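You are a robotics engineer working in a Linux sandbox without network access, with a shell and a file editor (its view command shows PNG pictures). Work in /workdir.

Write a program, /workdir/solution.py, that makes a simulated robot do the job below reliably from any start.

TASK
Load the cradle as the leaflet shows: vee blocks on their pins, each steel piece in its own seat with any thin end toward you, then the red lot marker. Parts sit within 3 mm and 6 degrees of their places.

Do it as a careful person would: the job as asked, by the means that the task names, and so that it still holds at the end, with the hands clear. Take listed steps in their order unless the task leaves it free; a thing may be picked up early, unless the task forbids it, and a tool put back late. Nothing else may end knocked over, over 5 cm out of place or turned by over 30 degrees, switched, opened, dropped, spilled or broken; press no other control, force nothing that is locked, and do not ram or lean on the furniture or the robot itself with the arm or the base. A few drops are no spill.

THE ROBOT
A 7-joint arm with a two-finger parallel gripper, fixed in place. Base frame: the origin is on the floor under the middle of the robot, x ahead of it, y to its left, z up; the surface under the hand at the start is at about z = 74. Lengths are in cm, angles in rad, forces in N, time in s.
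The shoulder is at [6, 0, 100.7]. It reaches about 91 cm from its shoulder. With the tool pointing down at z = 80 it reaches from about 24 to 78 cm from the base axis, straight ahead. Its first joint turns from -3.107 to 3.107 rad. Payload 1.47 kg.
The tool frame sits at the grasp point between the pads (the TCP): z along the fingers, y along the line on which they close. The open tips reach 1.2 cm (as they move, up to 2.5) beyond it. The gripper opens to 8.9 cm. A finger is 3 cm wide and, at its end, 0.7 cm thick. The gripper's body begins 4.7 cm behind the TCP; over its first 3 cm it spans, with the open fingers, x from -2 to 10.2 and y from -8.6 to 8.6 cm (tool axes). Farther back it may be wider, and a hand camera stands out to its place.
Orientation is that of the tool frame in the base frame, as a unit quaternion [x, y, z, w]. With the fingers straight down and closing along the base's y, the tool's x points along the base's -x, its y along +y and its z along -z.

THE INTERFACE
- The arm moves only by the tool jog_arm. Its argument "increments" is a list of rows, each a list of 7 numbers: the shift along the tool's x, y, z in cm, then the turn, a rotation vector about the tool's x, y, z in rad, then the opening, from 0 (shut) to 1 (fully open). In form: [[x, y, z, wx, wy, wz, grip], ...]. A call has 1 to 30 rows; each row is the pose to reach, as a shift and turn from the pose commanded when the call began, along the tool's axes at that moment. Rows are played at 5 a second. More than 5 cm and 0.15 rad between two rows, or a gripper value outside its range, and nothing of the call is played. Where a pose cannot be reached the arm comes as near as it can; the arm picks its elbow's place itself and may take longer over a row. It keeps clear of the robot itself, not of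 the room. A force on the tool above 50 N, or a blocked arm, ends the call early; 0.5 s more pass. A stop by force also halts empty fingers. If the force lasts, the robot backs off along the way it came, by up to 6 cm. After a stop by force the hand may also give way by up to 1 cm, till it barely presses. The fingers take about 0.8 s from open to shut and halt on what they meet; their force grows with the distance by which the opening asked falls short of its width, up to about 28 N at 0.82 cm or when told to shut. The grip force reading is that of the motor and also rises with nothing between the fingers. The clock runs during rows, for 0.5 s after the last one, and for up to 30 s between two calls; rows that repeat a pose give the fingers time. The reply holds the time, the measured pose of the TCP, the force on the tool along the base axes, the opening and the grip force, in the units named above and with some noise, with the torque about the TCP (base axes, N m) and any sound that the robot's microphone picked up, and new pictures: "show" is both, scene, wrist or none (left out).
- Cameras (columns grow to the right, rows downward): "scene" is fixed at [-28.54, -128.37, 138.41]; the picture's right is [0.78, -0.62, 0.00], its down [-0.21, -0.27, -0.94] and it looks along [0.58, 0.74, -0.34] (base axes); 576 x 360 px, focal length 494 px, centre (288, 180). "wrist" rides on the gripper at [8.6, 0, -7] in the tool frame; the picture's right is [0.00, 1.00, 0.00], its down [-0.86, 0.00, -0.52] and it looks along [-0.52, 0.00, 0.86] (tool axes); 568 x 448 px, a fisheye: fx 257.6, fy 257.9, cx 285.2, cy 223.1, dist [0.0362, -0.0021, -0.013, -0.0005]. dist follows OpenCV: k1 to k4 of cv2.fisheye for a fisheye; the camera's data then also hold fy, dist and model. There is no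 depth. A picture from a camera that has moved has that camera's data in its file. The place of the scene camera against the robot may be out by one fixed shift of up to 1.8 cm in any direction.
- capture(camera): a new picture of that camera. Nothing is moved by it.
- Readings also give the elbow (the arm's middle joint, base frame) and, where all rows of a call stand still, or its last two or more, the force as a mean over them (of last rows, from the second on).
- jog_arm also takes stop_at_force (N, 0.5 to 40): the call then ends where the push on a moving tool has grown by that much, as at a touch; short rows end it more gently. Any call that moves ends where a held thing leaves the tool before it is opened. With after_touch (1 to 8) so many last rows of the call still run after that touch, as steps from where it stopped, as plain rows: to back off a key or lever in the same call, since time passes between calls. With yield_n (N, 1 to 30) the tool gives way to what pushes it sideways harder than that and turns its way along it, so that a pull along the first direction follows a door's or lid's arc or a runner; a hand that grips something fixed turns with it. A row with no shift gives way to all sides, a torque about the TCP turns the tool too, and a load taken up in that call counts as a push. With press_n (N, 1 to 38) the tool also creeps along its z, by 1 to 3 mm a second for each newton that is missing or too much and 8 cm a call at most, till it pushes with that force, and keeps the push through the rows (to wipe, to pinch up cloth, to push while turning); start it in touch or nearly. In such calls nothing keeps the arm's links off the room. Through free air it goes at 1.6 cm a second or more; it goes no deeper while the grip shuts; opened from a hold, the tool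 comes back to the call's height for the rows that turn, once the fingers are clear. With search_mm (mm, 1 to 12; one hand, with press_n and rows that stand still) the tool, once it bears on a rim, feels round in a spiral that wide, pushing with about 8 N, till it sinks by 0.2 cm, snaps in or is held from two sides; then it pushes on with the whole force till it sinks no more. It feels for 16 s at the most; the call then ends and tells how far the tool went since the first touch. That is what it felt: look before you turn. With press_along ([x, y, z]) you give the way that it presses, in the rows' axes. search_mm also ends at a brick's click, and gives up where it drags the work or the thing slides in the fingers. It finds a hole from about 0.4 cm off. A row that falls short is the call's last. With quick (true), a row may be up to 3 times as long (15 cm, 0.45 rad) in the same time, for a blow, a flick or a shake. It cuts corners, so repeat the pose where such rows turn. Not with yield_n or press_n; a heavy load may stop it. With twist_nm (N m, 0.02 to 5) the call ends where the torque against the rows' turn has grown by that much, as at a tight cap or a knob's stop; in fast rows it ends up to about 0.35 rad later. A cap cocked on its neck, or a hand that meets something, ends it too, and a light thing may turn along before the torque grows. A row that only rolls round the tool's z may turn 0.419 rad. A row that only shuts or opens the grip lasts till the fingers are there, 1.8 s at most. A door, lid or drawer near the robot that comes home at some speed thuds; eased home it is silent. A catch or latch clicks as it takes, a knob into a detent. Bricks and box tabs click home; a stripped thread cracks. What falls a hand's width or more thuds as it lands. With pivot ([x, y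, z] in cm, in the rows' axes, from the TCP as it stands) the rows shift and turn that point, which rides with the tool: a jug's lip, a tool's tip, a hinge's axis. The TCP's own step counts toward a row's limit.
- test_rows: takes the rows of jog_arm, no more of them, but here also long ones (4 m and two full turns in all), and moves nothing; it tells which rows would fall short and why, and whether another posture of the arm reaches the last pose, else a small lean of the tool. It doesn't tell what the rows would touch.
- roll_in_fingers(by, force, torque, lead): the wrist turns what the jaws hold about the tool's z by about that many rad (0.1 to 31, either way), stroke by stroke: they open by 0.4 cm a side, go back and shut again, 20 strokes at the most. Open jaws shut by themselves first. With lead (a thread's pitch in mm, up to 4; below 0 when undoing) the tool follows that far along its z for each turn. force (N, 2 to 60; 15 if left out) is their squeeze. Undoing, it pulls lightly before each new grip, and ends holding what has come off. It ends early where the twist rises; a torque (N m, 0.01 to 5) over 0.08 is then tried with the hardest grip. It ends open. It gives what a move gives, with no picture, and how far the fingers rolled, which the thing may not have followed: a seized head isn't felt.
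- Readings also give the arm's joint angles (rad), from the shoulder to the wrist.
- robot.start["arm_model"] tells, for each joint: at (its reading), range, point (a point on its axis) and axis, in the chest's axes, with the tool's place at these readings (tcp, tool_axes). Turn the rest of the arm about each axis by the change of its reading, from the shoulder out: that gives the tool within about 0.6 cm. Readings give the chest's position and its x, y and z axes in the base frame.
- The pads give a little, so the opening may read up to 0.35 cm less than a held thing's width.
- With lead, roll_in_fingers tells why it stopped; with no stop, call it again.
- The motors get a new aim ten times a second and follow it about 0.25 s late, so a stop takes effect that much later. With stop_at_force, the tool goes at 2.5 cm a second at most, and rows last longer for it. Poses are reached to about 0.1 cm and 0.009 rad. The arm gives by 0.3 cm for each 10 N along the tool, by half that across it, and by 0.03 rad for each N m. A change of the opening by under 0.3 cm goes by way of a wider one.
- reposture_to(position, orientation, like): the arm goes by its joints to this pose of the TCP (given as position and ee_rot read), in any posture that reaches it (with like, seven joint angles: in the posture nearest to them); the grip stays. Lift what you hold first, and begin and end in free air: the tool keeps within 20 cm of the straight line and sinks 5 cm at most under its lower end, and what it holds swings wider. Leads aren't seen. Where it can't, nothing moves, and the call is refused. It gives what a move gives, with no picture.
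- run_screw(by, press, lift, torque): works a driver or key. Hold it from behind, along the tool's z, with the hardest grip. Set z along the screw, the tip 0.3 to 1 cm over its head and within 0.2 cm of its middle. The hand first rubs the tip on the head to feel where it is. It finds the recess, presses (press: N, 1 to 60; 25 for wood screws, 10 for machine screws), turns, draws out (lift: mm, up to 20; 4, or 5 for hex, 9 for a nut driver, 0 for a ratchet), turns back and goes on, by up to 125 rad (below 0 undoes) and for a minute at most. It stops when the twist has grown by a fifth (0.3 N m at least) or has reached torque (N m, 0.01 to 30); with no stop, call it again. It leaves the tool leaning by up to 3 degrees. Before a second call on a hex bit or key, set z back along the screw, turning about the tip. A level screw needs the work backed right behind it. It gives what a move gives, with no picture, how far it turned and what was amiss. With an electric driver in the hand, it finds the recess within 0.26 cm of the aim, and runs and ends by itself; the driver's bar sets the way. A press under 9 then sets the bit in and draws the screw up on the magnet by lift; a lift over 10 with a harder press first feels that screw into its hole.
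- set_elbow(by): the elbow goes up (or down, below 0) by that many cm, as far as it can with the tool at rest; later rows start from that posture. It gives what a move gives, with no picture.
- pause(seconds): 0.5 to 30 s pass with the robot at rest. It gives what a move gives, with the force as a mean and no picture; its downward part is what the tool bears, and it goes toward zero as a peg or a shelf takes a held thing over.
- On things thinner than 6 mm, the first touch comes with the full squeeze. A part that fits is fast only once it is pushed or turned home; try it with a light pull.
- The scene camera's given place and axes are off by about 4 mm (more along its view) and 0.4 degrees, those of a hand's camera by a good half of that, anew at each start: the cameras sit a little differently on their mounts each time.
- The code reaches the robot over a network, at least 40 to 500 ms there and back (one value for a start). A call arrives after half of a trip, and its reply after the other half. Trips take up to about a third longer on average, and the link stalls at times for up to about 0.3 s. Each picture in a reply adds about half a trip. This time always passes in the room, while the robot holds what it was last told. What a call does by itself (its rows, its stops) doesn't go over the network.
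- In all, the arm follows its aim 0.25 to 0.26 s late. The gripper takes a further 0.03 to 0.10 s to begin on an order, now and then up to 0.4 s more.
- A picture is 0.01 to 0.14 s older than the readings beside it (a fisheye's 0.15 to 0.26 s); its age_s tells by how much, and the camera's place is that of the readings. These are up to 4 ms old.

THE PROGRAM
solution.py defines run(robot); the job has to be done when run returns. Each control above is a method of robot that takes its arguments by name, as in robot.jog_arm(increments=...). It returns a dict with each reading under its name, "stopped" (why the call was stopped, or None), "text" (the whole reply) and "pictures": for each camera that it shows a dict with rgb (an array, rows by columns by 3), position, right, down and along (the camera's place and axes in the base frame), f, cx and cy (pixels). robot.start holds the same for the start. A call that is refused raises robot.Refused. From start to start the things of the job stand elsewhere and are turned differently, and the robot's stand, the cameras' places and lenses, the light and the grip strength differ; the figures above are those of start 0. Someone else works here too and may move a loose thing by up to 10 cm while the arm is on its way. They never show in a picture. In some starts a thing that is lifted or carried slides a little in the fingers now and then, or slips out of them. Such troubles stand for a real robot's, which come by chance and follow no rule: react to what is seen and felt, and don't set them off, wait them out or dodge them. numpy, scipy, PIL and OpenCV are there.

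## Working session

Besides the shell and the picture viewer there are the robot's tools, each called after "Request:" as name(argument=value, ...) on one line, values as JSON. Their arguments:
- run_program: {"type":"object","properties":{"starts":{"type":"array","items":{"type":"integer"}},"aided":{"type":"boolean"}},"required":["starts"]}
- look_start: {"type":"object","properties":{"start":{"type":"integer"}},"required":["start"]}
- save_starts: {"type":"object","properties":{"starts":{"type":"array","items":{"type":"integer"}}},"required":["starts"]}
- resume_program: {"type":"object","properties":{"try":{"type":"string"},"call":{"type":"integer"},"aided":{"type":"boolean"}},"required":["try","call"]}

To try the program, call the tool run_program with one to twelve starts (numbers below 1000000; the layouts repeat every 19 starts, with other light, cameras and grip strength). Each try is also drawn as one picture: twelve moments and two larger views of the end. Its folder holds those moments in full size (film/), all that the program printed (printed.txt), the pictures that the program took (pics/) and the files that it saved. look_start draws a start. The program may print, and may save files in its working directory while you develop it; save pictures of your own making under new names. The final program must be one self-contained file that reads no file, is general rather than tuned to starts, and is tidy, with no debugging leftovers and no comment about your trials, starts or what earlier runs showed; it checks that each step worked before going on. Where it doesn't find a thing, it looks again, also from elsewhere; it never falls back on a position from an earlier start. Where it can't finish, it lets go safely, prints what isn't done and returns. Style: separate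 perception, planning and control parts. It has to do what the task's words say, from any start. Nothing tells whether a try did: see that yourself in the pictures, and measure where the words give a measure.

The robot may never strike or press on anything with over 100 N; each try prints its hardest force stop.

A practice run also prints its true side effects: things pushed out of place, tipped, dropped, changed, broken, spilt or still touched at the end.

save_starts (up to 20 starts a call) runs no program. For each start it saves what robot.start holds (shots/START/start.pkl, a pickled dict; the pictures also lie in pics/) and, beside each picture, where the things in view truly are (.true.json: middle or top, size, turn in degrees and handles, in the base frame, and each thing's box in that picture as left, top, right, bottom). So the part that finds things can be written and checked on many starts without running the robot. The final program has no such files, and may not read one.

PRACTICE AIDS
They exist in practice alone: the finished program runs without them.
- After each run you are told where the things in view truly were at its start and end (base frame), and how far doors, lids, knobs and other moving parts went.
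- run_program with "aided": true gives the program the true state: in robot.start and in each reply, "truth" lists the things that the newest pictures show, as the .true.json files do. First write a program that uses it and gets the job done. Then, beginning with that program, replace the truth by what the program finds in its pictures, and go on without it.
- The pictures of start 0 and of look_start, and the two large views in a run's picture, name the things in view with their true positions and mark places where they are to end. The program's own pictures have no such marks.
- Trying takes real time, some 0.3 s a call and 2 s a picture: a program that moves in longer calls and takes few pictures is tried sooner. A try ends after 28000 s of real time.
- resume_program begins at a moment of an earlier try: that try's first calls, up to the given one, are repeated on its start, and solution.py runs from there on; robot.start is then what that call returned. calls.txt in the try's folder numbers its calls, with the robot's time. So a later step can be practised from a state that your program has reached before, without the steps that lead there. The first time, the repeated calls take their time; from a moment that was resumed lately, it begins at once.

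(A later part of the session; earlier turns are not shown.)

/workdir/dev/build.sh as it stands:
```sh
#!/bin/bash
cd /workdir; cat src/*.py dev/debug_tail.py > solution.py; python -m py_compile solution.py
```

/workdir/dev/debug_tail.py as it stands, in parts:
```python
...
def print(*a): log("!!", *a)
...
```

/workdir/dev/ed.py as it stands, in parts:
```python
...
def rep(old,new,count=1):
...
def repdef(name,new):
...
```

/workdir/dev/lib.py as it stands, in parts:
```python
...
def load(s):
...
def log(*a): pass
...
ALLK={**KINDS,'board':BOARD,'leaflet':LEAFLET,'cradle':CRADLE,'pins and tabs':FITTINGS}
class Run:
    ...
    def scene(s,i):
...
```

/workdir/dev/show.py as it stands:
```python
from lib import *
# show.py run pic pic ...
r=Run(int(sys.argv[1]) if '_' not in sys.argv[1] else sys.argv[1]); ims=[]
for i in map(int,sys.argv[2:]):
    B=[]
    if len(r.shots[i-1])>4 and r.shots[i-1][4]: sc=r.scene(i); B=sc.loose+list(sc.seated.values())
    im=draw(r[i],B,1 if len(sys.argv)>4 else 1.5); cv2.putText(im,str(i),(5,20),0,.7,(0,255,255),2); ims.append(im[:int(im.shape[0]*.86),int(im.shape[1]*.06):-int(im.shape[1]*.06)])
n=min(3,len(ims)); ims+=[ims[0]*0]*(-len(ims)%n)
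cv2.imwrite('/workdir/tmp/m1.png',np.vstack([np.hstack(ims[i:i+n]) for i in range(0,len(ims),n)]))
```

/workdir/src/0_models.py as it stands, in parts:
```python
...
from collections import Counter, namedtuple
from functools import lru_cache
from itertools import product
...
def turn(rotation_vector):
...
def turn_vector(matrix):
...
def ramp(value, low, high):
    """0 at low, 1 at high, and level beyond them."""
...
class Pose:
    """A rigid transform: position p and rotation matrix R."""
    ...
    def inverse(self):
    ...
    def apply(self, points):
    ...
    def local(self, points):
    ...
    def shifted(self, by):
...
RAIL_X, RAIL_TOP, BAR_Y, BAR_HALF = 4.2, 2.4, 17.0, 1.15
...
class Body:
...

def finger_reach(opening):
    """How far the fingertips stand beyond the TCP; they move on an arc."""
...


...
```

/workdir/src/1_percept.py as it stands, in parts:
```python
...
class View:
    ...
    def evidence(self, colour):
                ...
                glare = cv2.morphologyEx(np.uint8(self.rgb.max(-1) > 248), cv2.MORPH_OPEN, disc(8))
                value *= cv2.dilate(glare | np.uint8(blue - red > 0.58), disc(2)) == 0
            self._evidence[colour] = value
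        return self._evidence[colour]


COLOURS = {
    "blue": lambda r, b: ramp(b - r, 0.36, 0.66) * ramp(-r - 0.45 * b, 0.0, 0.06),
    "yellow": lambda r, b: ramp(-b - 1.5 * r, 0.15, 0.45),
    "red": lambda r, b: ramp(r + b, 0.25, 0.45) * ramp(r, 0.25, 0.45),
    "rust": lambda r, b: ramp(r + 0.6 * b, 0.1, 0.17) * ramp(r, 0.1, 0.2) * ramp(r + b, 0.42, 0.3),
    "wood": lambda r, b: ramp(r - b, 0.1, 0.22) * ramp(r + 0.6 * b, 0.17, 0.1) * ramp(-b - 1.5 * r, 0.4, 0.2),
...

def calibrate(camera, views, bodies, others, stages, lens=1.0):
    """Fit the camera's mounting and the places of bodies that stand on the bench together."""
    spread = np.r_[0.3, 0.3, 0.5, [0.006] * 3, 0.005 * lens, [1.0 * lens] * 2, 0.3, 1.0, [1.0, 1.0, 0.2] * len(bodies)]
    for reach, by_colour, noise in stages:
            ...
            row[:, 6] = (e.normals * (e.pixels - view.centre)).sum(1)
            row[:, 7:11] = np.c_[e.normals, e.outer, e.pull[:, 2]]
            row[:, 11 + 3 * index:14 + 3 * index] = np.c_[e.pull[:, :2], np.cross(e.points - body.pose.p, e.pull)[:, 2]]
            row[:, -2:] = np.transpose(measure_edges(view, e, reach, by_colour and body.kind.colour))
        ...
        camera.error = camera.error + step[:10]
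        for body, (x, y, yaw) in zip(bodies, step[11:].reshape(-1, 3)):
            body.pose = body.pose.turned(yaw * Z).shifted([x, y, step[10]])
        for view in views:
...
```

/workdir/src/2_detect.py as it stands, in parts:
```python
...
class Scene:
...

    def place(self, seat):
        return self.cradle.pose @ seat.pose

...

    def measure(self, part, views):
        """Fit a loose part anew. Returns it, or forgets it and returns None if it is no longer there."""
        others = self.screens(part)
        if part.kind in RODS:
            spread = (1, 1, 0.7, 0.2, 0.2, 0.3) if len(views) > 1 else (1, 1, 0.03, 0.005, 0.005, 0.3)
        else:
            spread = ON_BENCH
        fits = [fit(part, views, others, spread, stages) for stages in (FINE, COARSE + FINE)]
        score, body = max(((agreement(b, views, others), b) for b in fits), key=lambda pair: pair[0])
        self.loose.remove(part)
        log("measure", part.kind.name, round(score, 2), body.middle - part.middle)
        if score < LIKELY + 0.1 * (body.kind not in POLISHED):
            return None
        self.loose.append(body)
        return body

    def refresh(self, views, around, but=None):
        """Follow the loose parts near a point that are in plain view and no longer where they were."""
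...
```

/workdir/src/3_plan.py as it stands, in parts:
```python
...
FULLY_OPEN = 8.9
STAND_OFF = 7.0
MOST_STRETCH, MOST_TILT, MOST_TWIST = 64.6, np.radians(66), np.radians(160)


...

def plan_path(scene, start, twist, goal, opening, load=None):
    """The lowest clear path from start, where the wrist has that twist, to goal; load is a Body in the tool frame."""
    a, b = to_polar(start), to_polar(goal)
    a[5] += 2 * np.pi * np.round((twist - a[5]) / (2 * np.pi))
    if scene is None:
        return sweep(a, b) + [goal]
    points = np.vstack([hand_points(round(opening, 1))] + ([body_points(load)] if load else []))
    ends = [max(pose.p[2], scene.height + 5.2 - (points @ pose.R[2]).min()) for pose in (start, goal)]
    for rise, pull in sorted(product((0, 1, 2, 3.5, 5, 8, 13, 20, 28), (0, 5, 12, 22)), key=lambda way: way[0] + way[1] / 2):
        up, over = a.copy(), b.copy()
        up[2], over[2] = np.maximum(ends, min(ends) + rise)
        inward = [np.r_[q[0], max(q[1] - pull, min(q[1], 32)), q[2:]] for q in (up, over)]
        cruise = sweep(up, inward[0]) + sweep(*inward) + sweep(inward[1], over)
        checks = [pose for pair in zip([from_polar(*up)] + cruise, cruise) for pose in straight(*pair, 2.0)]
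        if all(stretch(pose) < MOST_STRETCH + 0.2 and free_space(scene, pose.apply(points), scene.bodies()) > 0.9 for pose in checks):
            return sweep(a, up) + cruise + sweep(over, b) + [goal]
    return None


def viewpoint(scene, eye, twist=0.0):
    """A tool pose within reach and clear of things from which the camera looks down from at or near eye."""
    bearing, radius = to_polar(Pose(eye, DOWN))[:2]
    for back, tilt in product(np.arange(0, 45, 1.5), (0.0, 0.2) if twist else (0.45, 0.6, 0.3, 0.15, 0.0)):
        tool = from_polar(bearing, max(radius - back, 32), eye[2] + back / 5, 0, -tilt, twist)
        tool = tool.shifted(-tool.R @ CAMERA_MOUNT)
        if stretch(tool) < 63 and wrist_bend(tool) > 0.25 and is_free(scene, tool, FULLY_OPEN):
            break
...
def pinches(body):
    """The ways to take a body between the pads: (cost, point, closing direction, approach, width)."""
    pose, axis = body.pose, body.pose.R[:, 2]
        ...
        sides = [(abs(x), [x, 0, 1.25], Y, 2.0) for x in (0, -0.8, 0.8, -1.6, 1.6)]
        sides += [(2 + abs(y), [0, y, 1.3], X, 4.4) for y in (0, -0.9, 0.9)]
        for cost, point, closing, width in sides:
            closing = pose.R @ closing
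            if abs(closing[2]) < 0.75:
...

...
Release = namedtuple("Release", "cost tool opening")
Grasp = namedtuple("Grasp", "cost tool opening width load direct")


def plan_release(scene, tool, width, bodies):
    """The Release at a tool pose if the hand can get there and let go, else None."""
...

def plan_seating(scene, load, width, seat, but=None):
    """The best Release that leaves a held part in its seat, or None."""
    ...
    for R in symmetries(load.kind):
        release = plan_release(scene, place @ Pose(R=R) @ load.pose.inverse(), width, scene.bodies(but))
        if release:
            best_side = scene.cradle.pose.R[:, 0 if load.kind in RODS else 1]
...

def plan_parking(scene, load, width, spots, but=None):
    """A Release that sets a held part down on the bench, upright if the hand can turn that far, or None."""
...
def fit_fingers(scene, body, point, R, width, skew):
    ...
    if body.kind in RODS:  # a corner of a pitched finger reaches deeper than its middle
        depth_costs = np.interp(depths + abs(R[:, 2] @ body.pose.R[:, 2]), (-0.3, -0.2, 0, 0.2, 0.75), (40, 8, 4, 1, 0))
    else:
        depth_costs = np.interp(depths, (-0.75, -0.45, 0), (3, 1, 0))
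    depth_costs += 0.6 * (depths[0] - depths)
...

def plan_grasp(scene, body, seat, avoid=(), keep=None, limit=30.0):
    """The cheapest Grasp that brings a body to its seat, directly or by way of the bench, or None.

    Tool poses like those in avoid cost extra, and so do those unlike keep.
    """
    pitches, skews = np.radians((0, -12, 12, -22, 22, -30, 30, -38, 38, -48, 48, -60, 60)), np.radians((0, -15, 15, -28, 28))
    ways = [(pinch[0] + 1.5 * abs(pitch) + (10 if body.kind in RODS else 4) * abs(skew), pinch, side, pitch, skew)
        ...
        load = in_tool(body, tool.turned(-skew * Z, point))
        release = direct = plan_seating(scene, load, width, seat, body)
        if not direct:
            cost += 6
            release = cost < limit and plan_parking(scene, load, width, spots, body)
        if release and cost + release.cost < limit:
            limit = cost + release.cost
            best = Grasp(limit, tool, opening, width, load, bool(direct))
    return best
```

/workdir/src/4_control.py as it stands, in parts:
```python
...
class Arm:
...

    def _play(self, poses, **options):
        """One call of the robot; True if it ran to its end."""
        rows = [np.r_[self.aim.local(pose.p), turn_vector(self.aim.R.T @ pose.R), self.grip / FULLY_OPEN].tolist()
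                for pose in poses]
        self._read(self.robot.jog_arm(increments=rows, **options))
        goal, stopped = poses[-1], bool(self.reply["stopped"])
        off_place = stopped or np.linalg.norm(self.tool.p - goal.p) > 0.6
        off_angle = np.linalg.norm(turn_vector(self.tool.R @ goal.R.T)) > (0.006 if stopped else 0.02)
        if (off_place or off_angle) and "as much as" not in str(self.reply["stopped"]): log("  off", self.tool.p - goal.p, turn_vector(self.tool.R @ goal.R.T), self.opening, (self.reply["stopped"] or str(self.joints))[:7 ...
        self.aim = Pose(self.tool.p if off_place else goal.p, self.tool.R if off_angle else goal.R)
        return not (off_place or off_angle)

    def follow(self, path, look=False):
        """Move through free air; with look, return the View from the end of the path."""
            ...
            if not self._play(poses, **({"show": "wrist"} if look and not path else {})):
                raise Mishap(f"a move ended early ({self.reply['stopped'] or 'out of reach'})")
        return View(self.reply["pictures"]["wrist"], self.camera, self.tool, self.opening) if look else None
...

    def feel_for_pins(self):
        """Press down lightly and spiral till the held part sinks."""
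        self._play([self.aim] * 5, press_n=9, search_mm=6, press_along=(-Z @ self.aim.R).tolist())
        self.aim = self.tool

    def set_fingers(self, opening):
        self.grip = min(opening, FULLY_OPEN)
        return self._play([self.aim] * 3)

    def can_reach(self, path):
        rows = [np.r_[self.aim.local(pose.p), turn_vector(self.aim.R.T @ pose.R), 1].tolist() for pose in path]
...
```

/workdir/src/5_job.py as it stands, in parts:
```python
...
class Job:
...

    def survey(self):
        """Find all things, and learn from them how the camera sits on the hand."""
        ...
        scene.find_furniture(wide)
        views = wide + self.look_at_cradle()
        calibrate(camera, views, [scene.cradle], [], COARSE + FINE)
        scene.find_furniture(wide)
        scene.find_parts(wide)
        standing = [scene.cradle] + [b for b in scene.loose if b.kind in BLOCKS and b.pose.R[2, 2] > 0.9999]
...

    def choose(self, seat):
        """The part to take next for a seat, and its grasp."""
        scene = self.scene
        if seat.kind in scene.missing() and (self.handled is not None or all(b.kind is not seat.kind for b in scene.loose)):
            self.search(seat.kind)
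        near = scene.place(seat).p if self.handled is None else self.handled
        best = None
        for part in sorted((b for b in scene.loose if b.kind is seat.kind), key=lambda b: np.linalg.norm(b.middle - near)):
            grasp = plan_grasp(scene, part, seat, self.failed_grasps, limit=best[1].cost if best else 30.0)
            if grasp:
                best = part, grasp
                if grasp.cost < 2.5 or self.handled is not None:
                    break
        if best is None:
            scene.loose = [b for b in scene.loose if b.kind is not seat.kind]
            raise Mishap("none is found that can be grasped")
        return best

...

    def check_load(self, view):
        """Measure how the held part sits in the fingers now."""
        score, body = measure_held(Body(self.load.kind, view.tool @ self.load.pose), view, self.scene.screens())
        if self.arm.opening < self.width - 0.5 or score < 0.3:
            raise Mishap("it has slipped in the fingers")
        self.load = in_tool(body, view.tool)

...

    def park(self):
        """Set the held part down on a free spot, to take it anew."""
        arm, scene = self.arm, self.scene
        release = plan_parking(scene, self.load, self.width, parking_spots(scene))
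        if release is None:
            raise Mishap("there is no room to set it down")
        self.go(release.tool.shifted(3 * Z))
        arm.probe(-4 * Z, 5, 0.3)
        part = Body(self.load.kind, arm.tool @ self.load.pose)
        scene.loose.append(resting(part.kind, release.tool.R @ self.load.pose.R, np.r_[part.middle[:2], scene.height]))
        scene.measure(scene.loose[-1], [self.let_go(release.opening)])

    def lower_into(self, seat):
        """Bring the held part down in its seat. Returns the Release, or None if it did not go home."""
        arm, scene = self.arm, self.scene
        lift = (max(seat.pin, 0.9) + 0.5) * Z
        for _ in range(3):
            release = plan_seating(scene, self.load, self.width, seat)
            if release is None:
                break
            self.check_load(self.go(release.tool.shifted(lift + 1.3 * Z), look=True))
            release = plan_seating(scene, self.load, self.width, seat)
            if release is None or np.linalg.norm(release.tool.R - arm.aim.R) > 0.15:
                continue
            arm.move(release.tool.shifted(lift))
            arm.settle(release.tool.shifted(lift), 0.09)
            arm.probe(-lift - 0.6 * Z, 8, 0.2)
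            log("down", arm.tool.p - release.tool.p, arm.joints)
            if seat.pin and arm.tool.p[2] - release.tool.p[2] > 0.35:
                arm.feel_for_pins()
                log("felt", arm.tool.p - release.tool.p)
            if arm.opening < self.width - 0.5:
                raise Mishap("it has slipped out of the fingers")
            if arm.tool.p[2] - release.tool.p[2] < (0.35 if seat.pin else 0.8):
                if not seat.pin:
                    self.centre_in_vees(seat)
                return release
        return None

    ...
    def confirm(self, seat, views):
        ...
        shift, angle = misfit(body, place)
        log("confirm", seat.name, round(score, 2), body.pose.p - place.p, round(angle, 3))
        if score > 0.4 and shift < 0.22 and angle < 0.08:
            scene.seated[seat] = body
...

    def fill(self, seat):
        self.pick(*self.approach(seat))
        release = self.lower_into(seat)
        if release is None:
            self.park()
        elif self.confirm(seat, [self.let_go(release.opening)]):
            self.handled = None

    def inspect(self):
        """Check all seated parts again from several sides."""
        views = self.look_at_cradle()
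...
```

```bash
cd /workdir/dev; cat > t21.py <<'E'
from lib import *
for s in map(int,sys.argv[1:]):
    r=Run(s); E={}
    for i,sh in enumerate(r.shots,1):
        if sh[6] and sh[5]:
            v=r[i]; sc=r.scene(i); n,p,R=sh[6]; b0=Body(ALLK[n],v.tool@Pose(p,R))
            a,b=measure_held(b0,v,sc.screens())
            T=[t for t in sh[5] if t['name']==n]
            if not T: continue
            t=min(T,key=lambda t:np.linalg.norm(t['centre']-b.middle)); e=(b.middle-t['centre'])@v.tool.R; e0=(b0.middle-t['centre'])@v.tool.R
            if np.linalg.norm(e)>3: continue
            E.setdefault(ALLK[n] in RODS,[]).append(np.r_[e0,e])
            if np.abs(e).max()>.2 or np.abs(e0).max()>.25: print(s,i,n[:6],round(a,2),e0.round(2),e.round(2),(turn_vector(b.pose.R@b0.pose.R.T)@v.tool.R)[1].round(2))
    for k,e in E.items(): print(s,'rod' if k else 'blk',len(e),np.median(e,0).round(2),np.std(e,0).round(2))
print(t)
E
python t21.py 4 8 9 12 14 16
```

```text
4 18 low ve 0.57 [ 0.11  0.04 -0.13] [ 0.11  0.04 -0.29] 0.05
4 26 low ve 0.72 [-0.01  0.05 -0.13] [ 0.05  0.07 -0.3 ] 0.03
4 32 low ve 0.63 [ 0.14  0.01 -0.27] [ 0.07  0.02 -0.26] 0.06
4 38 low ve 0.72 [ 0.03  0.   -0.19] [ 0.    0.03 -0.21] -0.02
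4 42 low ve 0.56 [-0.03  0.03 -0.12] [-0.    0.03 -0.22] 0.04
4 58 high v 0.79 [-0.05  0.01 -0.18] [-0.05  0.04 -0.22] 0.01
4 87 bright 0.66 [-0.03 -0.03 -0.09] [ 0.07 -0.05 -0.27] 0.03
4 88 bright 0.7 [ 0.14  0.01 -0.3 ] [ 0.15  0.01 -0.3 ] 0.0
4 blk 13 [-0.03  0.01 -0.16 -0.    0.03 -0.18] [0.07 0.03 0.07 0.06 0.03 0.06]
4 rod 10 [ 0.03 -0.02 -0.09  0.07 -0.03 -0.09] [0.07 0.02 0.09 0.07 0.02 0.09]
8 77 rusty  0.92 [ 0.25  0.04 -0.31] [-0.09  0.02  0.05] -0.38
8 99 lot ma 0.68 [-0.09  0.04  0.21] [-0.1   0.02  0.2 ] 0.0
8 blk 11 [-0.06  0.01 -0.04 -0.03  0.   -0.04] [0.03 0.03 0.09 0.07 0.04 0.09]
8 rod 12 [-0.03 -0.02 -0.01 -0.08 -0.03  0.01] [0.11 0.04 0.1  0.05 0.04 0.05]
9 53 low ve 0.85 [-0.19  0.03 -0.4 ] [ 0.05  0.05 -0.19] 0.04
9 blk 10 [-0.06 -0.01 -0.03 -0.07 -0.03 -0.03] [0.08 0.03 0.12 0.07 0.04 0.08]
9 rod 1 [-0.08  0.06 -0.09 -0.16  0.1  -0.14] [0. 0. 0. 0. 0. 0.]
12 31 low ve 0.77 [-0.05 -0.03 -0.21] [-0.05 -0.04 -0.21] 0.0
12 58 low ve 0.82 [ 0.21  0.04 -0.25] [-0.1   0.03 -0.09] 0.0
12 blk 12 [-0.04 -0.01 -0.12 -0.1  -0.01 -0.1 ] [0.09 0.03 0.05 0.04 0.03 0.05]
12 rod 12 [-0.04 -0.01 -0.09 -0.04  0.   -0.08] [0.05 0.05 0.06 0.03 0.07 0.05]
14 14 low ve 0.74 [ 0.2  -0.01 -0.47] [ 0.04 -0.01 -0.36] 0.02
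14 18 low ve 0.78 [ 0.16  0.06 -0.4 ] [ 0.1   0.05 -0.37] 0.02
14 22 low ve 0.71 [ 0.05 -0.06 -0.42] [-0.02 -0.05 -0.36] 0.05
14 26 low ve 0.77 [ 0.05  0.01 -0.41] [ 0.04  0.   -0.41] -0.0
14 30 low ve 0.61 [ 0.09  0.03 -0.46] [-0.    0.03 -0.39] 0.01
14 34 low ve 0.82 [ 0.08 -0.   -0.44] [-0.05  0.01 -0.32] 0.0
14 38 low ve 0.77 [ 0.04 -0.04 -0.47] [-0.06 -0.03 -0.39] 0.0
14 42 low ve 0.64 [ 0.18  0.02 -0.44] [-0.6   0.02 -0.01] -0.2
14 43 low ve 0.78 [-0.66 -0.01  0.  ] [-0.6  -0.01  0.04] 0.01
14 blk 9 [ 0.08 -0.   -0.44 -0.02  0.   -0.36] [0.25 0.03 0.14 0.26 0.03 0.16]
16 blk 6 [0.04 0.03 0.   0.07 0.03 0.01] [0.1  0.03 0.04 0.03 0.03 0.05]
{'name': 'low vee block', 'centre': [44.9, -8.4, 80.5], 'size': [4.4, 2.0, 2.6], 'yaw': 90.0, 'tilt': 0, 'foot_top_z': [79.2, 81.8]}
```

```bash
cd /workdir/dev; grep survey ../runs/014*/log.txt; cat > t22.py <<'E'
from lib import *
for s in range(19):
    e,L=pickle.load(open(f'/workdir/data/c{s}.pkl','rb')); print(s,L[0][1],e[:3],e[6:])
E
python t22.py; python show.py 14 8 9 10 11 2 4
```

```text
../runs/014_start12/log.txt:[11] survey [ 59.05 -15.99  74.13] [ 0.13 -0.04 -0.21  0.    0.   -0.    0.   -0.38  0.16 -0.2 ] []
../runs/014_start14/log.txt:[11] survey [64.03 -6.   74.43] [-0.11  0.24 -0.35 -0.   -0.   -0.    0.   -0.82  0.08 -0.2 ] []
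../runs/014_start16/log.txt:[11] survey [ 49.12 -20.81  73.99] [-0.05  0.33 -0.47 -0.    0.    0.    0.   -0.43  0.09 -0.21] []
../runs/014_start4/log.txt:[11] survey [ 59.1  -15.92  74.17] [-0.08  0.05 -0.68 -0.    0.   -0.    0.    0.04 -0.15 -0.29] []
../runs/014_start8/log.txt:[11] survey [ 59.   -10.96  74.02] [-0.1  -0.19  0.24 -0.   -0.    0.   -0.   -0.33 -0.3  -0.2 ] []
../runs/014_start9/log.txt:[11] survey [ 54.03 -21.05  74.02] [ 0.13  0.1   0.07 -0.    0.   -0.    0.   -0.79 -0.37 -0.26] []
0 [ 59.138 -10.928  74.095] [ 0.139 -0.046  0.519] [ 0.001 -0.294 -0.542 -0.226]
1 [ 59.011 -10.886  74.09 ] [0.112 0.07  0.238] [ 0.002 -0.002 -0.014 -0.298]
2 [ 49.073 -25.827  74.103] [ 0.254 -0.132  0.069] [ 0.002 -0.47  -0.003 -0.228]
3 [ 49.164 -15.825  74.146] [0.37  0.209 0.363] [ 0.001 -0.863  0.159 -0.188]
4 [ 59.152 -15.923  74.116] [-0.062  0.023 -0.6  ] [ 0.    -0.551 -0.392 -0.22 ]
5 [44.114 19.105 74.107] [ 0.039  0.212 -0.031] [-0.    -0.772 -0.057 -0.147]
6 [ 54.061 -21.025  74.102] [ 0.141  0.168 -0.615] [ 0.    -0.296 -0.048 -0.237]
7 [ 54.004 -10.928  74.105] [ 0.016  0.106 -0.184] [-0.001 -0.148 -0.446 -0.24 ]
8 [ 59.015 -10.94   74.085] [-0.046 -0.128  0.133] [ 0.    -0.35   0.177 -0.187]
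9 [ 54.027 -21.036  74.074] [0.171 0.073 0.008] [ 0.001 -0.29  -0.891 -0.234]
10 [ 49.153 -21.008  74.018] [-0.008 -0.104 -0.138] [-0.001 -0.628  0.033 -0.143]
11 [ 59.063 -11.089  74.011] [-0.053  0.01   0.321] [-0.    -0.482 -0.377 -0.192]
12 [ 59.075 -15.997  74.109] [ 0.19  -0.071 -0.222] [ 0.001 -0.433 -0.023 -0.155]
13 [54.151  8.957 74.023] [-0.052  0.015  0.384] [-0.001 -0.365 -0.328 -0.192]
14 [64.09  -5.96  74.159] [-0.104  0.237 -0.091] [ 0.001 -0.188  0.479 -0.158]
15 [54.139 -5.994 73.984] [0.12  0.037 0.425] [ 0.    -0.132 -0.666 -0.214]
16 [ 49.114 -20.83   74.133] [ 0.003  0.442 -0.493] [-0.    -0.103 -0.043 -0.189]
17 [53.075 23.326 74.134] [-0.029  0.1    0.111] [-0.001 -0.162  0.076 -0.143]
18 [ 49.074 -10.887  74.146] [0.037 0.084 0.077] [-0.001 -0.697  0.085 -0.116]
```

View /workdir/tmp/m1.png

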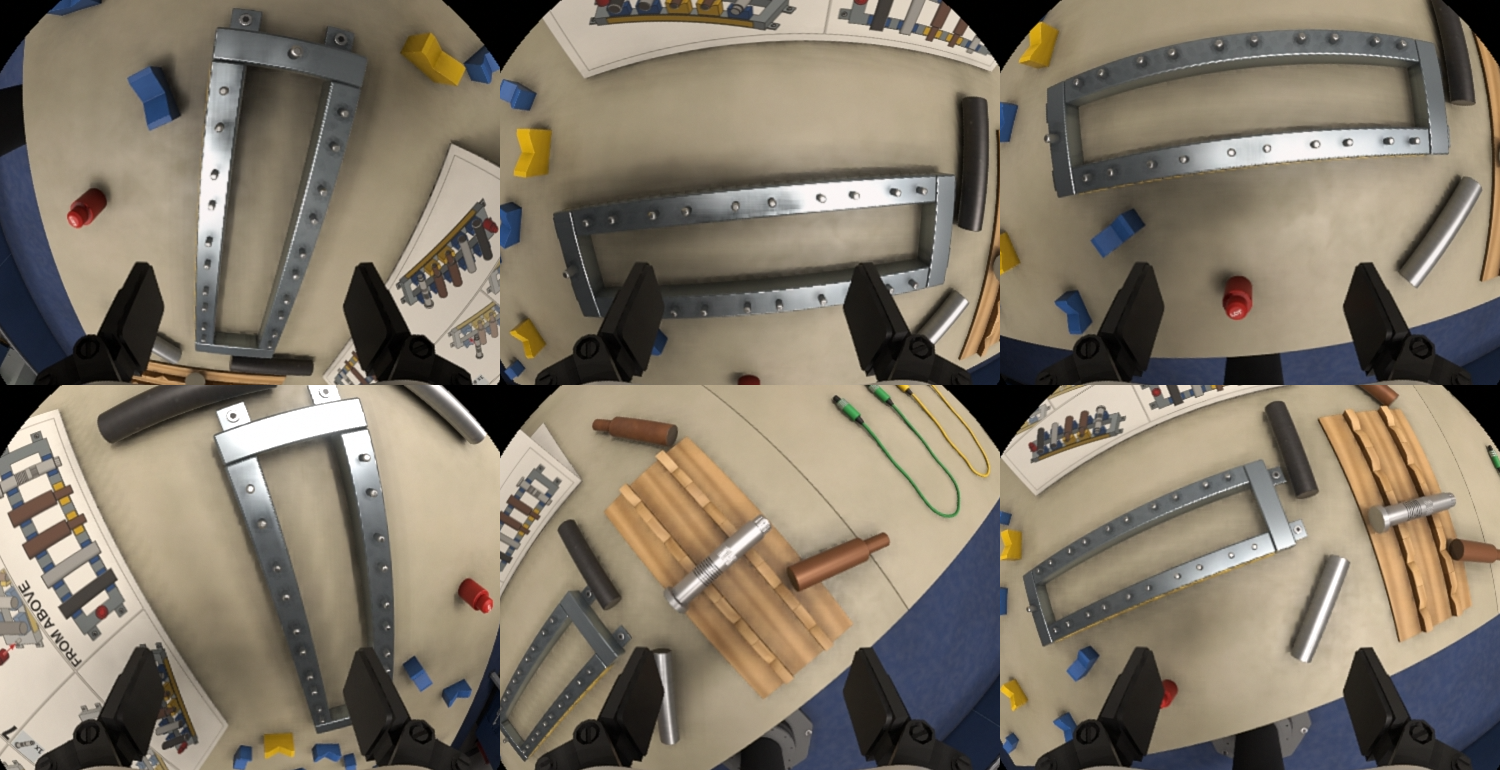

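```bash
cd /workdir/dev && python - <<'E'
from ed import *
# ---------------- perception
rep('''                value *= cv2.dilate(glare | np.uint8(blue - red > 0.58), disc(2)) == 0
''','''                value *= cv2.dilate(glare | np.uint8(blue - red > 0.58), disc(2)) == 0
                value = np.maximum(value, self._dark_amid_wood() * ramp(np.abs(red - blue), 0.22, 0.14)).astype(np.float32)
''')
rep('''            self._evidence[colour] = value
        return self._evidence[colour]
''','''            self._evidence[colour] = value
        return self._evidence[colour]

    def _dark_amid_wood(self):
        """Dark pixels with wood on both sides; there steel mirrors the wood and loses its bluish tint."""
        wood = cv2.morphologyEx(np.uint8(self.evidence("wood") > 0.6), cv2.MORPH_OPEN, disc(3))
        amid = cv2.morphologyEx(wood, cv2.MORPH_CLOSE, np.ones((71, 71), np.uint8))
        return amid * ramp(self.rgb[..., 1] / np.percentile(self.rgb[self.usable, 1], 70), 0.65, 0.5)
''')
rep('''def calibrate(camera, views, bodies, others, stages, lens=1.0):
    """Fit the camera's mounting and the places of bodies that stand on the bench together."""
    spread = np.r_[0.3, 0.3, 0.5, [0.006] * 3, 0.005 * lens, [1.0 * lens] * 2, 0.3, 1.0, [1.0, 1.0, 0.2] * len(bodies)]''',
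'''def calibrate(camera, views, bodies, others, stages):
    """Fit the camera's mounting and the places of bodies that stand at a known height together."""
    spread = np.r_[0.3, 0.3, 0.5, [0.006] * 3, 0.005, 1.0, 1.0, 0.3, [1.0, 1.0, 0.2] * len(bodies)]''')
rep('''            row[:, 7:11] = np.c_[e.normals, e.outer, e.pull[:, 2]]
            row[:, 11 + 3 * index:14 + 3 * index]''','''            row[:, 7:10] = np.c_[e.normals, e.outer]
            row[:, 10 + 3 * index:13 + 3 * index]''')
rep('''step[11:].reshape(-1, 3)):
            body.pose = body.pose.turned(yaw * Z).shifted([x, y, step[10]])''','''step[10:].reshape(-1, 3)):
            body.pose = body.pose.turned(yaw * Z).shifted([x, y, 0])''')
rep('''def finger_reach(opening):''','''def lies_flat(body, height):
    """Whether a body rests squarely on a level surface at that height."""
    return abs(body.corners[:, 2].min() - height) < 0.1 and np.abs(body.pose.R[2]).max() > 0.9999


def finger_reach(opening):''')
repdef("    measure",'''
    def measure(self, part, views):
        """Fit a loose part anew. Returns it, or forgets it and returns None if it is no longer there."""
        others = self.screens(part)
        if part.kind not in RODS and lies_flat(part, self.height):
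            spread = ON_BENCH
        else:
            spread = (1, 1, 0.7, 0.2, 0.2, 0.3) if len(views) > 1 else (1, 1, 0.03, 0.005, 0.005, 0.3)
        fits = [fit(part, views, others, spread, stages) for stages in (FINE, WIDE + FINE, COARSE + FINE)]
        score, body = max(((agreement(b, views, others), b) for b in fits), key=lambda pair: pair[0])
        self.loose.remove(part)
        log("measure", part.kind.name, round(score, 2), body.middle - part.middle)
        if score < LIKELY + 0.1 * (body.kind not in POLISHED) - 0.18 * (misfit(body, part.pose)[0] < 0.25):
            return None
        self.loose.append(body)
        return body
''')
# ---------------- planning
rep('''        sides += [(2 + abs(y), [0, y, 1.3], X, 4.4) for y in (0, -0.9, 0.9)]
''','''        sides += [(2 + abs(y), [0, y, 1.3], X, 4.4) for y in (0, -0.9, 0.9)]
        sides += [(4, body.solid.middle - 0.07 * Z, Z, 2 * body.solid.middle[2] - 0.14)]
''')
rep('''Grasp = namedtuple("Grasp", "cost tool opening width load direct")''','''Grasp = namedtuple("Grasp", "cost part tool opening width load seat")''')
repdef("plan_release",'''
def plan_release(scene, tool, width, bodies, margin):
    """The Release at a tool pose if the hand can get there and let go, else None."""
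    if reachable(tool) and reachable(tool.shifted(5 * Z)):
        for gap, cost in ((1.4, 0), (0.6, 1)):
            points = np.vstack([hand_points(round(width + gap, 1)), hand_points(round(width, 1))])
            if min(free_space(scene, tool.apply(points) + up * Z, bodies) for up in (0, 2)) > margin:
                return Release(cost + 3 * tilt_of(tool) ** 2 + ramp(stretch(tool), 61, 64), tool, width + gap)
    return None
''')
rep("def plan_seating(scene, load, width, seat, but=None):","def plan_seating(scene, load, width, seat, but=None, margin=-0.1):")
rep("width, scene.bodies(but))\n        if release:","width, scene.bodies(but), margin)\n        if release:")
repdef("plan_parking",'''
def ways_to_rest(kind):
    """(cost, turn) of each way in which a part can rest on the bench; the cost is that of the turning still to do."""
    on_end, on_side = ([turn(s * np.pi / 2 * axis) for s in (-1, 1)] for axis in (Y, X))
    if kind in RODS:
        return [(0, R) for R in on_end]
    return [(0, np.eye(3))] + [(12, R) for R in on_side + on_end * (kind in BLOCKS)] + [(22, turn(np.pi * X))]


def plan_parking(scene, load, width, spots, but=None, margin=-0.2, limit=np.inf):
    """A Release that sets a held part down on the bench, upright if the hand can turn that far, or None."""
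    bodies = scene.bodies(but)
    for cost, rest in ways_to_rest(load.kind):
        if cost > limit or tilt_of(Pose(R=rest @ load.pose.R.T)) > MOST_TILT:
            continue
        for spot in spots:
            parked = [resting(load.kind, turn(yaw * Z) @ rest, spot) for yaw in np.radians(np.arange(0, 360, 30))]
            tools = [(body.pose @ load.pose.inverse(), body) for body in parked]
            if tools[0][0].apply(hand_points(round(width, 1)))[:, 2].min() < scene.height + margin:
                break
            for tool, body in sorted(tools, key=lambda pair: awkwardness(pair[0])):
                release = clearance(body_points(body), bodies, 3) > 2 and plan_release(scene, tool, width, bodies, margin)
                if release:
                    return release._replace(cost=release.cost + cost)
    return None
''')
rep("(-0.3, -0.2, 0, 0.2, 0.75), (40, 8, 4, 1, 0))","(-0.2, -0.1, 0.1, 0.3, 0.5, 0.75), (40, 16, 8, 3, 0.8, 0))")
rep("depth_costs = np.interp(depths, (-0.75, -0.45, 0), (3, 1, 0))","depth_costs = np.interp(depths + abs(R[2, 0]), (-0.75, -0.45, 0), (3, 1, 0))")
rep('''avoid=(), keep=None, limit=30.0):
    """The cheapest Grasp that brings a body to its seat, directly or by way of the bench, or None.

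    Tool poses''','''avoid=(), keep=None, limit=MOST_COST):
    """The cheapest Grasp that brings a body to its seat, directly or by way of the bench, or None.

    With no seat the body is only to be set aside. Tool poses''')
rep("STAND_OFF = 7.0\n","STAND_OFF = 7.0\nMOST_COST = 45.0\n")
rep("-38, 38, -48, 48, -60, 60))","-36, 36, -45, 45, -56, 56, -62, 62))")
rep('''        release = direct = plan_seating(scene, load, width, seat, body)
        if not direct:
            cost += 6
            release = cost < limit and plan_parking(scene, load, width, spots, body)
        if release and cost + release.cost < limit:
            limit = cost + release.cost
            best = Grasp(limit, tool, opening, width, load, bool(direct))
    return best
''','''        release = seat and plan_seating(scene, load, width, seat, body, 0.15)
        if not release:
            cost += 6
            release = cost < limit and plan_parking(scene, load, width, spots, body, 0.15, limit - cost)
        if release and cost + release.cost < limit:
            limit = cost + release.cost
            best = Grasp(limit, body, tool, opening, width, load, seat)
    return best


def plan_pick(scene, parts, seat, avoid):
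    """The Grasp of the first of the parts that is easy to take, else of the easiest, or of one that is in its way."""
    best = None
    for part in parts:
        best = plan_grasp(scene, part, seat, avoid, limit=best.cost if best else MOST_COST) or best
        if best and best.cost < 2.5:
            return best
    part, cost = (best.part, best.cost) if best else (parts[0], MOST_COST)
    needed = np.vstack([body_points(part), body_points(Body(seat.kind, scene.place(seat)))])
    for other in scene.loose if cost > 6 else ():
        if other is not part and clearance(needed, [other], 4) < 4:
            aside = plan_grasp(scene, other, None, avoid, limit=cost + 6)
            if aside and plan_grasp(scene.without(other), part, seat, avoid, limit=cost - 5):
                return aside
    return best
''')
rep('''    def place(self, seat):''','''    def without(self, part):
        scene = copy(self)
        scene.loose = [b for b in self.loose if b is not part]
        return scene

    def place(self, seat):''')
rep("from functools import","from copy import copy\nfrom functools import")
repdef("sweep",'''
def sweep(a, b, pace=1.0):
    """Poses along a move between two polar poses."""
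    d = b - a
    length = np.linalg.norm([d[0] * max(a[1], b[1]), d[1], d[2]])
    angle = abs(d[0] + d[5]) + np.hypot(d[3], d[4]) + abs(d[0]) * max(np.hypot(*a[3:5]), np.hypot(*b[3:5]))
    count = int(np.ceil(max(length / (4.0 * pace), angle / 0.13) - 1e-3))
    return [from_polar(*(a + d * (i + 1) / count)) for i in range(count)]
''')
repdef("plan_path",'''
def plan_path(scene, start, twist, goal, opening, load=None):
    """The lowest clear path from start, where the wrist has that twist, to goal, or None.

    load is a held Body in the tool frame; it is carried slowly, and turned before it gets near the goal.
    """
    a, b = to_polar(start), to_polar(goal)
    a[5] += 2 * np.pi * np.round((twist - a[5]) / (2 * np.pi))
    if scene is None:
        return sweep(a, b) + [goal]
    pace = 0.6 if load else 1.0
    points = np.vstack([hand_points(round(opening, 1))] + ([body_points(load)] if load else []))
    ends = [max(pose.p[2], scene.height + 5.2 - (points @ pose.R[2]).min()) for pose in (start, goal)]
    for rise, pull in sorted(product((0, 1, 2, 3.5, 5, 8, 13, 20, 28), (0, 5, 12, 22)), key=lambda way: way[0] + way[1] / 2):
        up, over = a.copy(), b.copy()
        up[2], over[2] = np.maximum(ends, min(ends) + rise)
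        first, last = (np.r_[q[0], max(q[1] - pull, min(q[1], 32)), q[2:]] for q in (up, over))
        turned = first + 0.25 * (last - first)
        turned[5] = np.clip(last[5] + last[0] - turned[0], -MOST_TWIST, MOST_TWIST)
        stops = [up, first] + [turned] * bool(load) + [last, over]
        cruise = [pose for pair in zip(stops, stops[1:]) for pose in sweep(*pair, pace)]
        checks = [pose for pair in zip([from_polar(*up)] + cruise, cruise) for pose in straight(*pair, 2.0)]
        if all(stretch(pose) < MOST_STRETCH + 0.2 and free_space(scene, pose.apply(points), scene.bodies()) > 0.9 for pose in checks):
            return sweep(a, up, pace) + cruise + sweep(over, b, pace) + [goal]
    return None
''')
# ---------------- control
repdef("    _play",'''
    def _play(self, poses, **options):
        """One call of the robot; True if it ran to its end."""
        rows = [np.r_[self.aim.local(pose.p), turn_vector(self.aim.R.T @ pose.R), self.grip / FULLY_OPEN].tolist()
                for pose in poses]
        self._read(self.robot.jog_arm(increments=rows, **options))
        goal, stopped = poses[-1], bool(self.reply["stopped"])
        off_place = stopped or np.linalg.norm(self.tool.p - goal.p) > 1.0
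        off_angle = np.linalg.norm(turn_vector(self.tool.R @ goal.R.T)) > (0.006 if stopped else 0.035)
        if (off_angle or np.linalg.norm(self.tool.p - goal.p) > 0.5) and "as much as" not in str(self.reply["stopped"]) and "left" not in str(self.reply["stopped"]): log("  off", self.tool.p - goal.p, turn_vector(self.tool.R @ goal.R.T), self.opening, (self.reply["stopped"] or str(self.joints))[:70])
        self.aim = Pose(self.tool.p if off_place else goal.p, self.tool.R if off_angle else goal.R)
        return not (off_place or off_angle)
''')
rep('''                raise Mishap(f"a move ended early ({self.reply['stopped'] or 'out of reach'})")''',
'''                raise Mishap((self.reply["stopped"] or "a move fell short").split(";")[0])''')
repdef("    feel_for_pins",'''
    def feel_for_pins(self):
        """Press down lightly and spiral till the held part sinks; a last touch takes the strain off the arm."""
        if not self._play([self.aim] * 5, press_n=9, search_mm=5, press_along=(-Z @ self.aim.R).tolist()):
            log("  text", self.reply["text"][:300].replace("\\n", " "))
        if not self.reply["stopped"]:
            self.probe(-0.8 * Z, 2, 0.1)
''')
repdef("    can_reach","")
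# ---------------- job
rep('''        views = wide + self.look_at_cradle()
''','''        views = wide + self.look_at_cradle()
        scene.cradle = fit(scene.cradle, views, [], ON_BENCH, COARSE + FINE)
        self.feel_height()
''')
rep('''    def survey(self):''','''    def feel_height(self):
        """Correct the cradle's height by a light touch of the shut fingers on its bare end bar."""
        arm, cradle = self.arm, self.scene.cradle
        touch = Pose(cradle.pose.apply([0, -BAR_Y, RAIL_TOP + finger_reach(0)]), cradle.pose.R @ DOWN)
        arm.grip = 0.3
        self.go(touch.shifted(3.5 * Z))
        arm.probe(-2.3 * Z, 4, 0.4)
        if arm.probe(-2.5 * Z, 2.5, 0.1) and abs(arm.tool.p[2] - touch.p[2]) < 1.3:
            give = 0.03 * arm.reply["contact_force"][2]
            cradle.pose = cradle.pose.shifted((arm.tool.p[2] - touch.p[2]) * Z)
            log("touch", arm.tool.p - touch.p, give)
        arm.move(arm.aim.shifted(3 * Z))

    def survey(self):''')
repdef("    choose",'''
    def choose(self, seat):
        """The Grasp to make next for a seat. A part that was dropped or set aside is taken before any other."""
        scene = self.scene
        if seat.kind in scene.missing() and (self.handled is not None or all(b.kind is not seat.kind for b in scene.loose)):
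            self.search(seat.kind)
        near = scene.place(seat).p if self.handled is None else self.handled
        parts = sorted((b for b in scene.loose if b.kind is seat.kind), key=lambda b: np.linalg.norm(b.middle - near))
        if not parts:
            raise Mishap("none is in sight")
        grasp = plan_pick(scene, parts if self.handled is None else parts[:1], seat, self.failed_grasps)
        if grasp is None:
            scene.loose.remove(parts[0])
            self.handled = None
            raise Mishap("it cannot be grasped where it lies")
        return grasp
''')
repdef("    approach",'''
    def approach(self, grasp):
        """Hover over a part, measure it from close by and return the Grasp planned anew."""
        arm, scene, part = self.arm, self.scene, grasp.part
        self.handled = part.middle
        hover = grasp.tool @ Pose(-STAND_OFF * Z)
        stops = [hover]
        if part.kind in RODS or not lies_flat(part, scene.height):
            sides = (hover.shifted(2 * Z) @ Pose([-2, side, 0]) for side in (-7, 7))
            stops = [tool for tool in sides if is_free(scene, tool, FULLY_OPEN)] + stops
        arm.grip = FULLY_OPEN if is_free(scene, hover, FULLY_OPEN) else grasp.opening
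        views = [self.go(tool, look=True) for tool in stops]
        part = scene.measure(part, views)
        scene.refresh(views[-1:], self.handled, but=part)
        if part is None:
            raise Mishap("it is no longer where it was seen")
        grasp = plan_grasp(scene, part, grasp.seat, self.failed_grasps, keep=grasp.tool)
        if grasp is None:
            raise Mishap("it cannot be grasped where it lies")
        log("grasp", part.kind.name, round(grasp.cost, 1), to_polar(grasp.tool), grasp.opening, round(grasp.width, 2), "at", scene.cradle.pose.local(part.middle).round(1), "up", part.pose.R[2], "in", grasp.load.middle)
        return grasp
''')
repdef("    pick",'''
    def pick(self, grasp):
        arm, scene = self.arm, self.scene
        self.failed_grasps.append(grasp.tool)
        arm.grip = grasp.opening
        if np.linalg.norm(grasp.tool.R - arm.aim.R) > 0.3:
            self.go(grasp.tool @ Pose(-STAND_OFF * Z))
        above = grasp.tool @ Pose(-4.5 * Z)
        arm.move(above)
        arm.settle(above, 0.1 if grasp.cost > 2.5 else 0.3)
        arm.probe(grasp.tool.p - arm.tool.p, 6, 0.45)
        if grasp.tool.local(arm.tool.p)[2] < -0.45:
            log("short", grasp.tool.local(arm.tool.p))
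            raise Mishap("the fingers met something on the way down")
        part = scene.measure(grasp.part, [arm.look()])
        if part is None or np.linalg.norm(arm.tool.local(part.middle) - grasp.load.middle) > 1.2:
            raise Mishap("it is not between the fingers")
        arm.set_fingers(0)
        scene.loose.remove(part)
        log("shut", arm.opening, arm.reply["contact_force"], grasp.tool.local(arm.tool.p), arm.joints)
        if not -0.4 < arm.opening - grasp.width < 0.25:
            raise Mishap("the fingers did not shut squarely on it")
        self.load, self.width = squeezed(part, arm.tool, grasp.load), grasp.width
''')
repdef("    lower_into",'''
    def lower_into(self, seat):
        """Bring the held part down in its seat. Returns the Release, or None if it did not go home."""
        arm, scene = self.arm, self.scene
        lift = (max(seat.pin, 0.9) + 0.5) * Z
        for _ in range(4):
            release = plan_seating(scene, self.load, self.width, seat)
            if release is None:
                break
            self.check_load(self.go(release.tool.shifted(lift + 1.3 * Z), look=True))
            release = plan_seating(scene, self.load, self.width, seat)
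            if release is None or np.linalg.norm(release.tool.R - arm.aim.R) > 0.15:
                continue
            arm.move(release.tool.shifted(lift))
            arm.settle(release.tool.shifted(lift), 0.09)
            arm.probe(-lift - 0.8 * Z, 8, 0.2)
            log("down", arm.tool.p - release.tool.p, arm.joints)
            if seat.pin and arm.tool.p[2] - release.tool.p[2] > 0.3 and self.holds():
                arm.feel_for_pins()
                log("felt", arm.tool.p - release.tool.p)
            if not self.holds():
                raise Mishap("it has slipped out of the fingers")
            if arm.tool.p[2] - release.tool.p[2] < (0.45 if seat.pin else 0.8) and self.is_home(seat):
                return release
        return None
''')
repdef("    centre_in_vees",'''
    def is_home(self, seat):
        """Look at the held part where it rests; a steel piece is shifted along its vees if need be."""
        arm, place = self.arm, self.scene.place(seat)
        for _ in range(3):
            score, body = measure_seated(seat.kind, place, [arm.look()], self.scene.screens())
            error = place.p - body.pose.p
            log("home", round(score, 2), -error)
            if seat.pin or score < 0.3 or np.linalg.norm(error) < 0.15:
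                break
            over = arm.aim.shifted(0.5 * Z + 0.85 * error)
            arm.follow([arm.aim.shifted(0.5 * Z), over, over])
            arm.settle(over, 0.09)
            arm.probe(-1.1 * Z, 5, 0.2)
        return score > 0.3 and np.linalg.norm(error) < 0.35
''')
rep('''    def check_load(self, view):''','''    def holds(self):
        return self.load is not None and self.arm.opening > self.width - 0.6

    def check_load(self, view):''')
rep("if self.arm.opening < self.width - 0.5 or score < 0.3:","if not self.holds() or score < 0.3:")
rep("self.load = in_tool(body, view.tool)","self.load, self.failed_grasps = in_tool(body, view.tool), []")
repdef("    park",'''
    def park(self):
        """Set the held part down on a free spot, to take it anew."""
        arm, scene = self.arm, self.scene
        for checked in (False, True):
            release = plan_parking(scene, self.load, self.width, parking_spots(scene))
            if release is None:
                raise Mishap("there is no room to set it down")
            view = self.go(release.tool.shifted(3 * Z), look=not checked)
            if view:
                self.check_load(view, 0.0)
        arm.probe(-4.5 * Z, 5, 0.3)
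        log("park", round(release.cost, 1), to_polar(release.tool), arm.tool.p - release.tool.p)
        spot = np.r_[arm.tool.apply(self.load.middle)[:2], scene.height]
        part = resting(self.load.kind, release.tool.R @ self.load.pose.R, spot)
        view = self.let_go(release.opening)
        scene.loose.append(part)
        scene.measure(part, [view])
''')
rep("def check_load(self, view):","def check_load(self, view, least=0.3):")
rep("if not self.holds() or score < 0.3:","if not self.holds() or score < least:")
repdef("    fill",'''
    def fill(self, seat):
        grasp = self.approach(self.choose(seat))
        self.pick(grasp)
        release = grasp.seat and self.lower_into(seat)
        if not release:
            self.park()
        elif self.confirm(seat, [self.let_go(release.opening)]):
            self.handled = None
''')
rep('''        log("confirm", seat.name, round(score, 2), body.pose.p - place.p, round(angle, 3))
        if score > 0.4 and shift < 0.22 and angle < 0.08:''','''        log("confirm", seat.name, round(score, 2), body.pose.p - place.p, round(angle, 3), "BAD" * int(score < 0.5 or shift > 0.2 or angle > 0.05))
        if score > 0.4 and shift < (0.28 if seat.pin else 0.22) and angle < 0.09:''')
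E
./build.sh
cat > t23.py <<'E'
from lib import *
r=Run(4); sc=r.scene(71); v=r[71]
b=[b for b in sc.loose if b.kind is BRIGHT][0]
g=from_polar(-0.98,69,78.31,.25,.08,1.14)@Pose(-7*Z)
for t in (v.tool,g):
    P=t.apply(hand_points(8.9)); print(free_space(sc,P,sc.bodies()),clearance(P,sc.bodies()),sc.cradle.pose.local(P).min(0))
r=Run(14); sc=r.scene(46); V=[r[i] for i in range(45,49)]
print([ (v.pose.p).round(0) for v in V], sc.missing())
for lv in (0,2.5):
    for s,b in sc._candidates(V[1:],[LOW],lv): print(lv,s,b.middle,b.pose.R[2],sc._has_room_for(b))
E
python t23.py
```

```text
1.5 1.5 [-20.889 -50.79    9.694]
1.5 1.5 [-27.05  -55.471   8.502]
[array([ 67., -18.,  98.]), array([ 67., -18.,  99.]), array([ 56., -12.,  99.]), array([ 56., -24.,  99.])] Counter({Kind(name='low vee block', colour='blue', solid=<lib.Solid object at 0x7fcb0ef93b60>): 1})
0 0.7663094693770215 [ 55.062 -20.202  75.434] [ 0.  1. -0.] True
2.5 0.7211565128734646 [ 55.071 -20.192  75.527] [ 0.013  1.    -0.005] True
```

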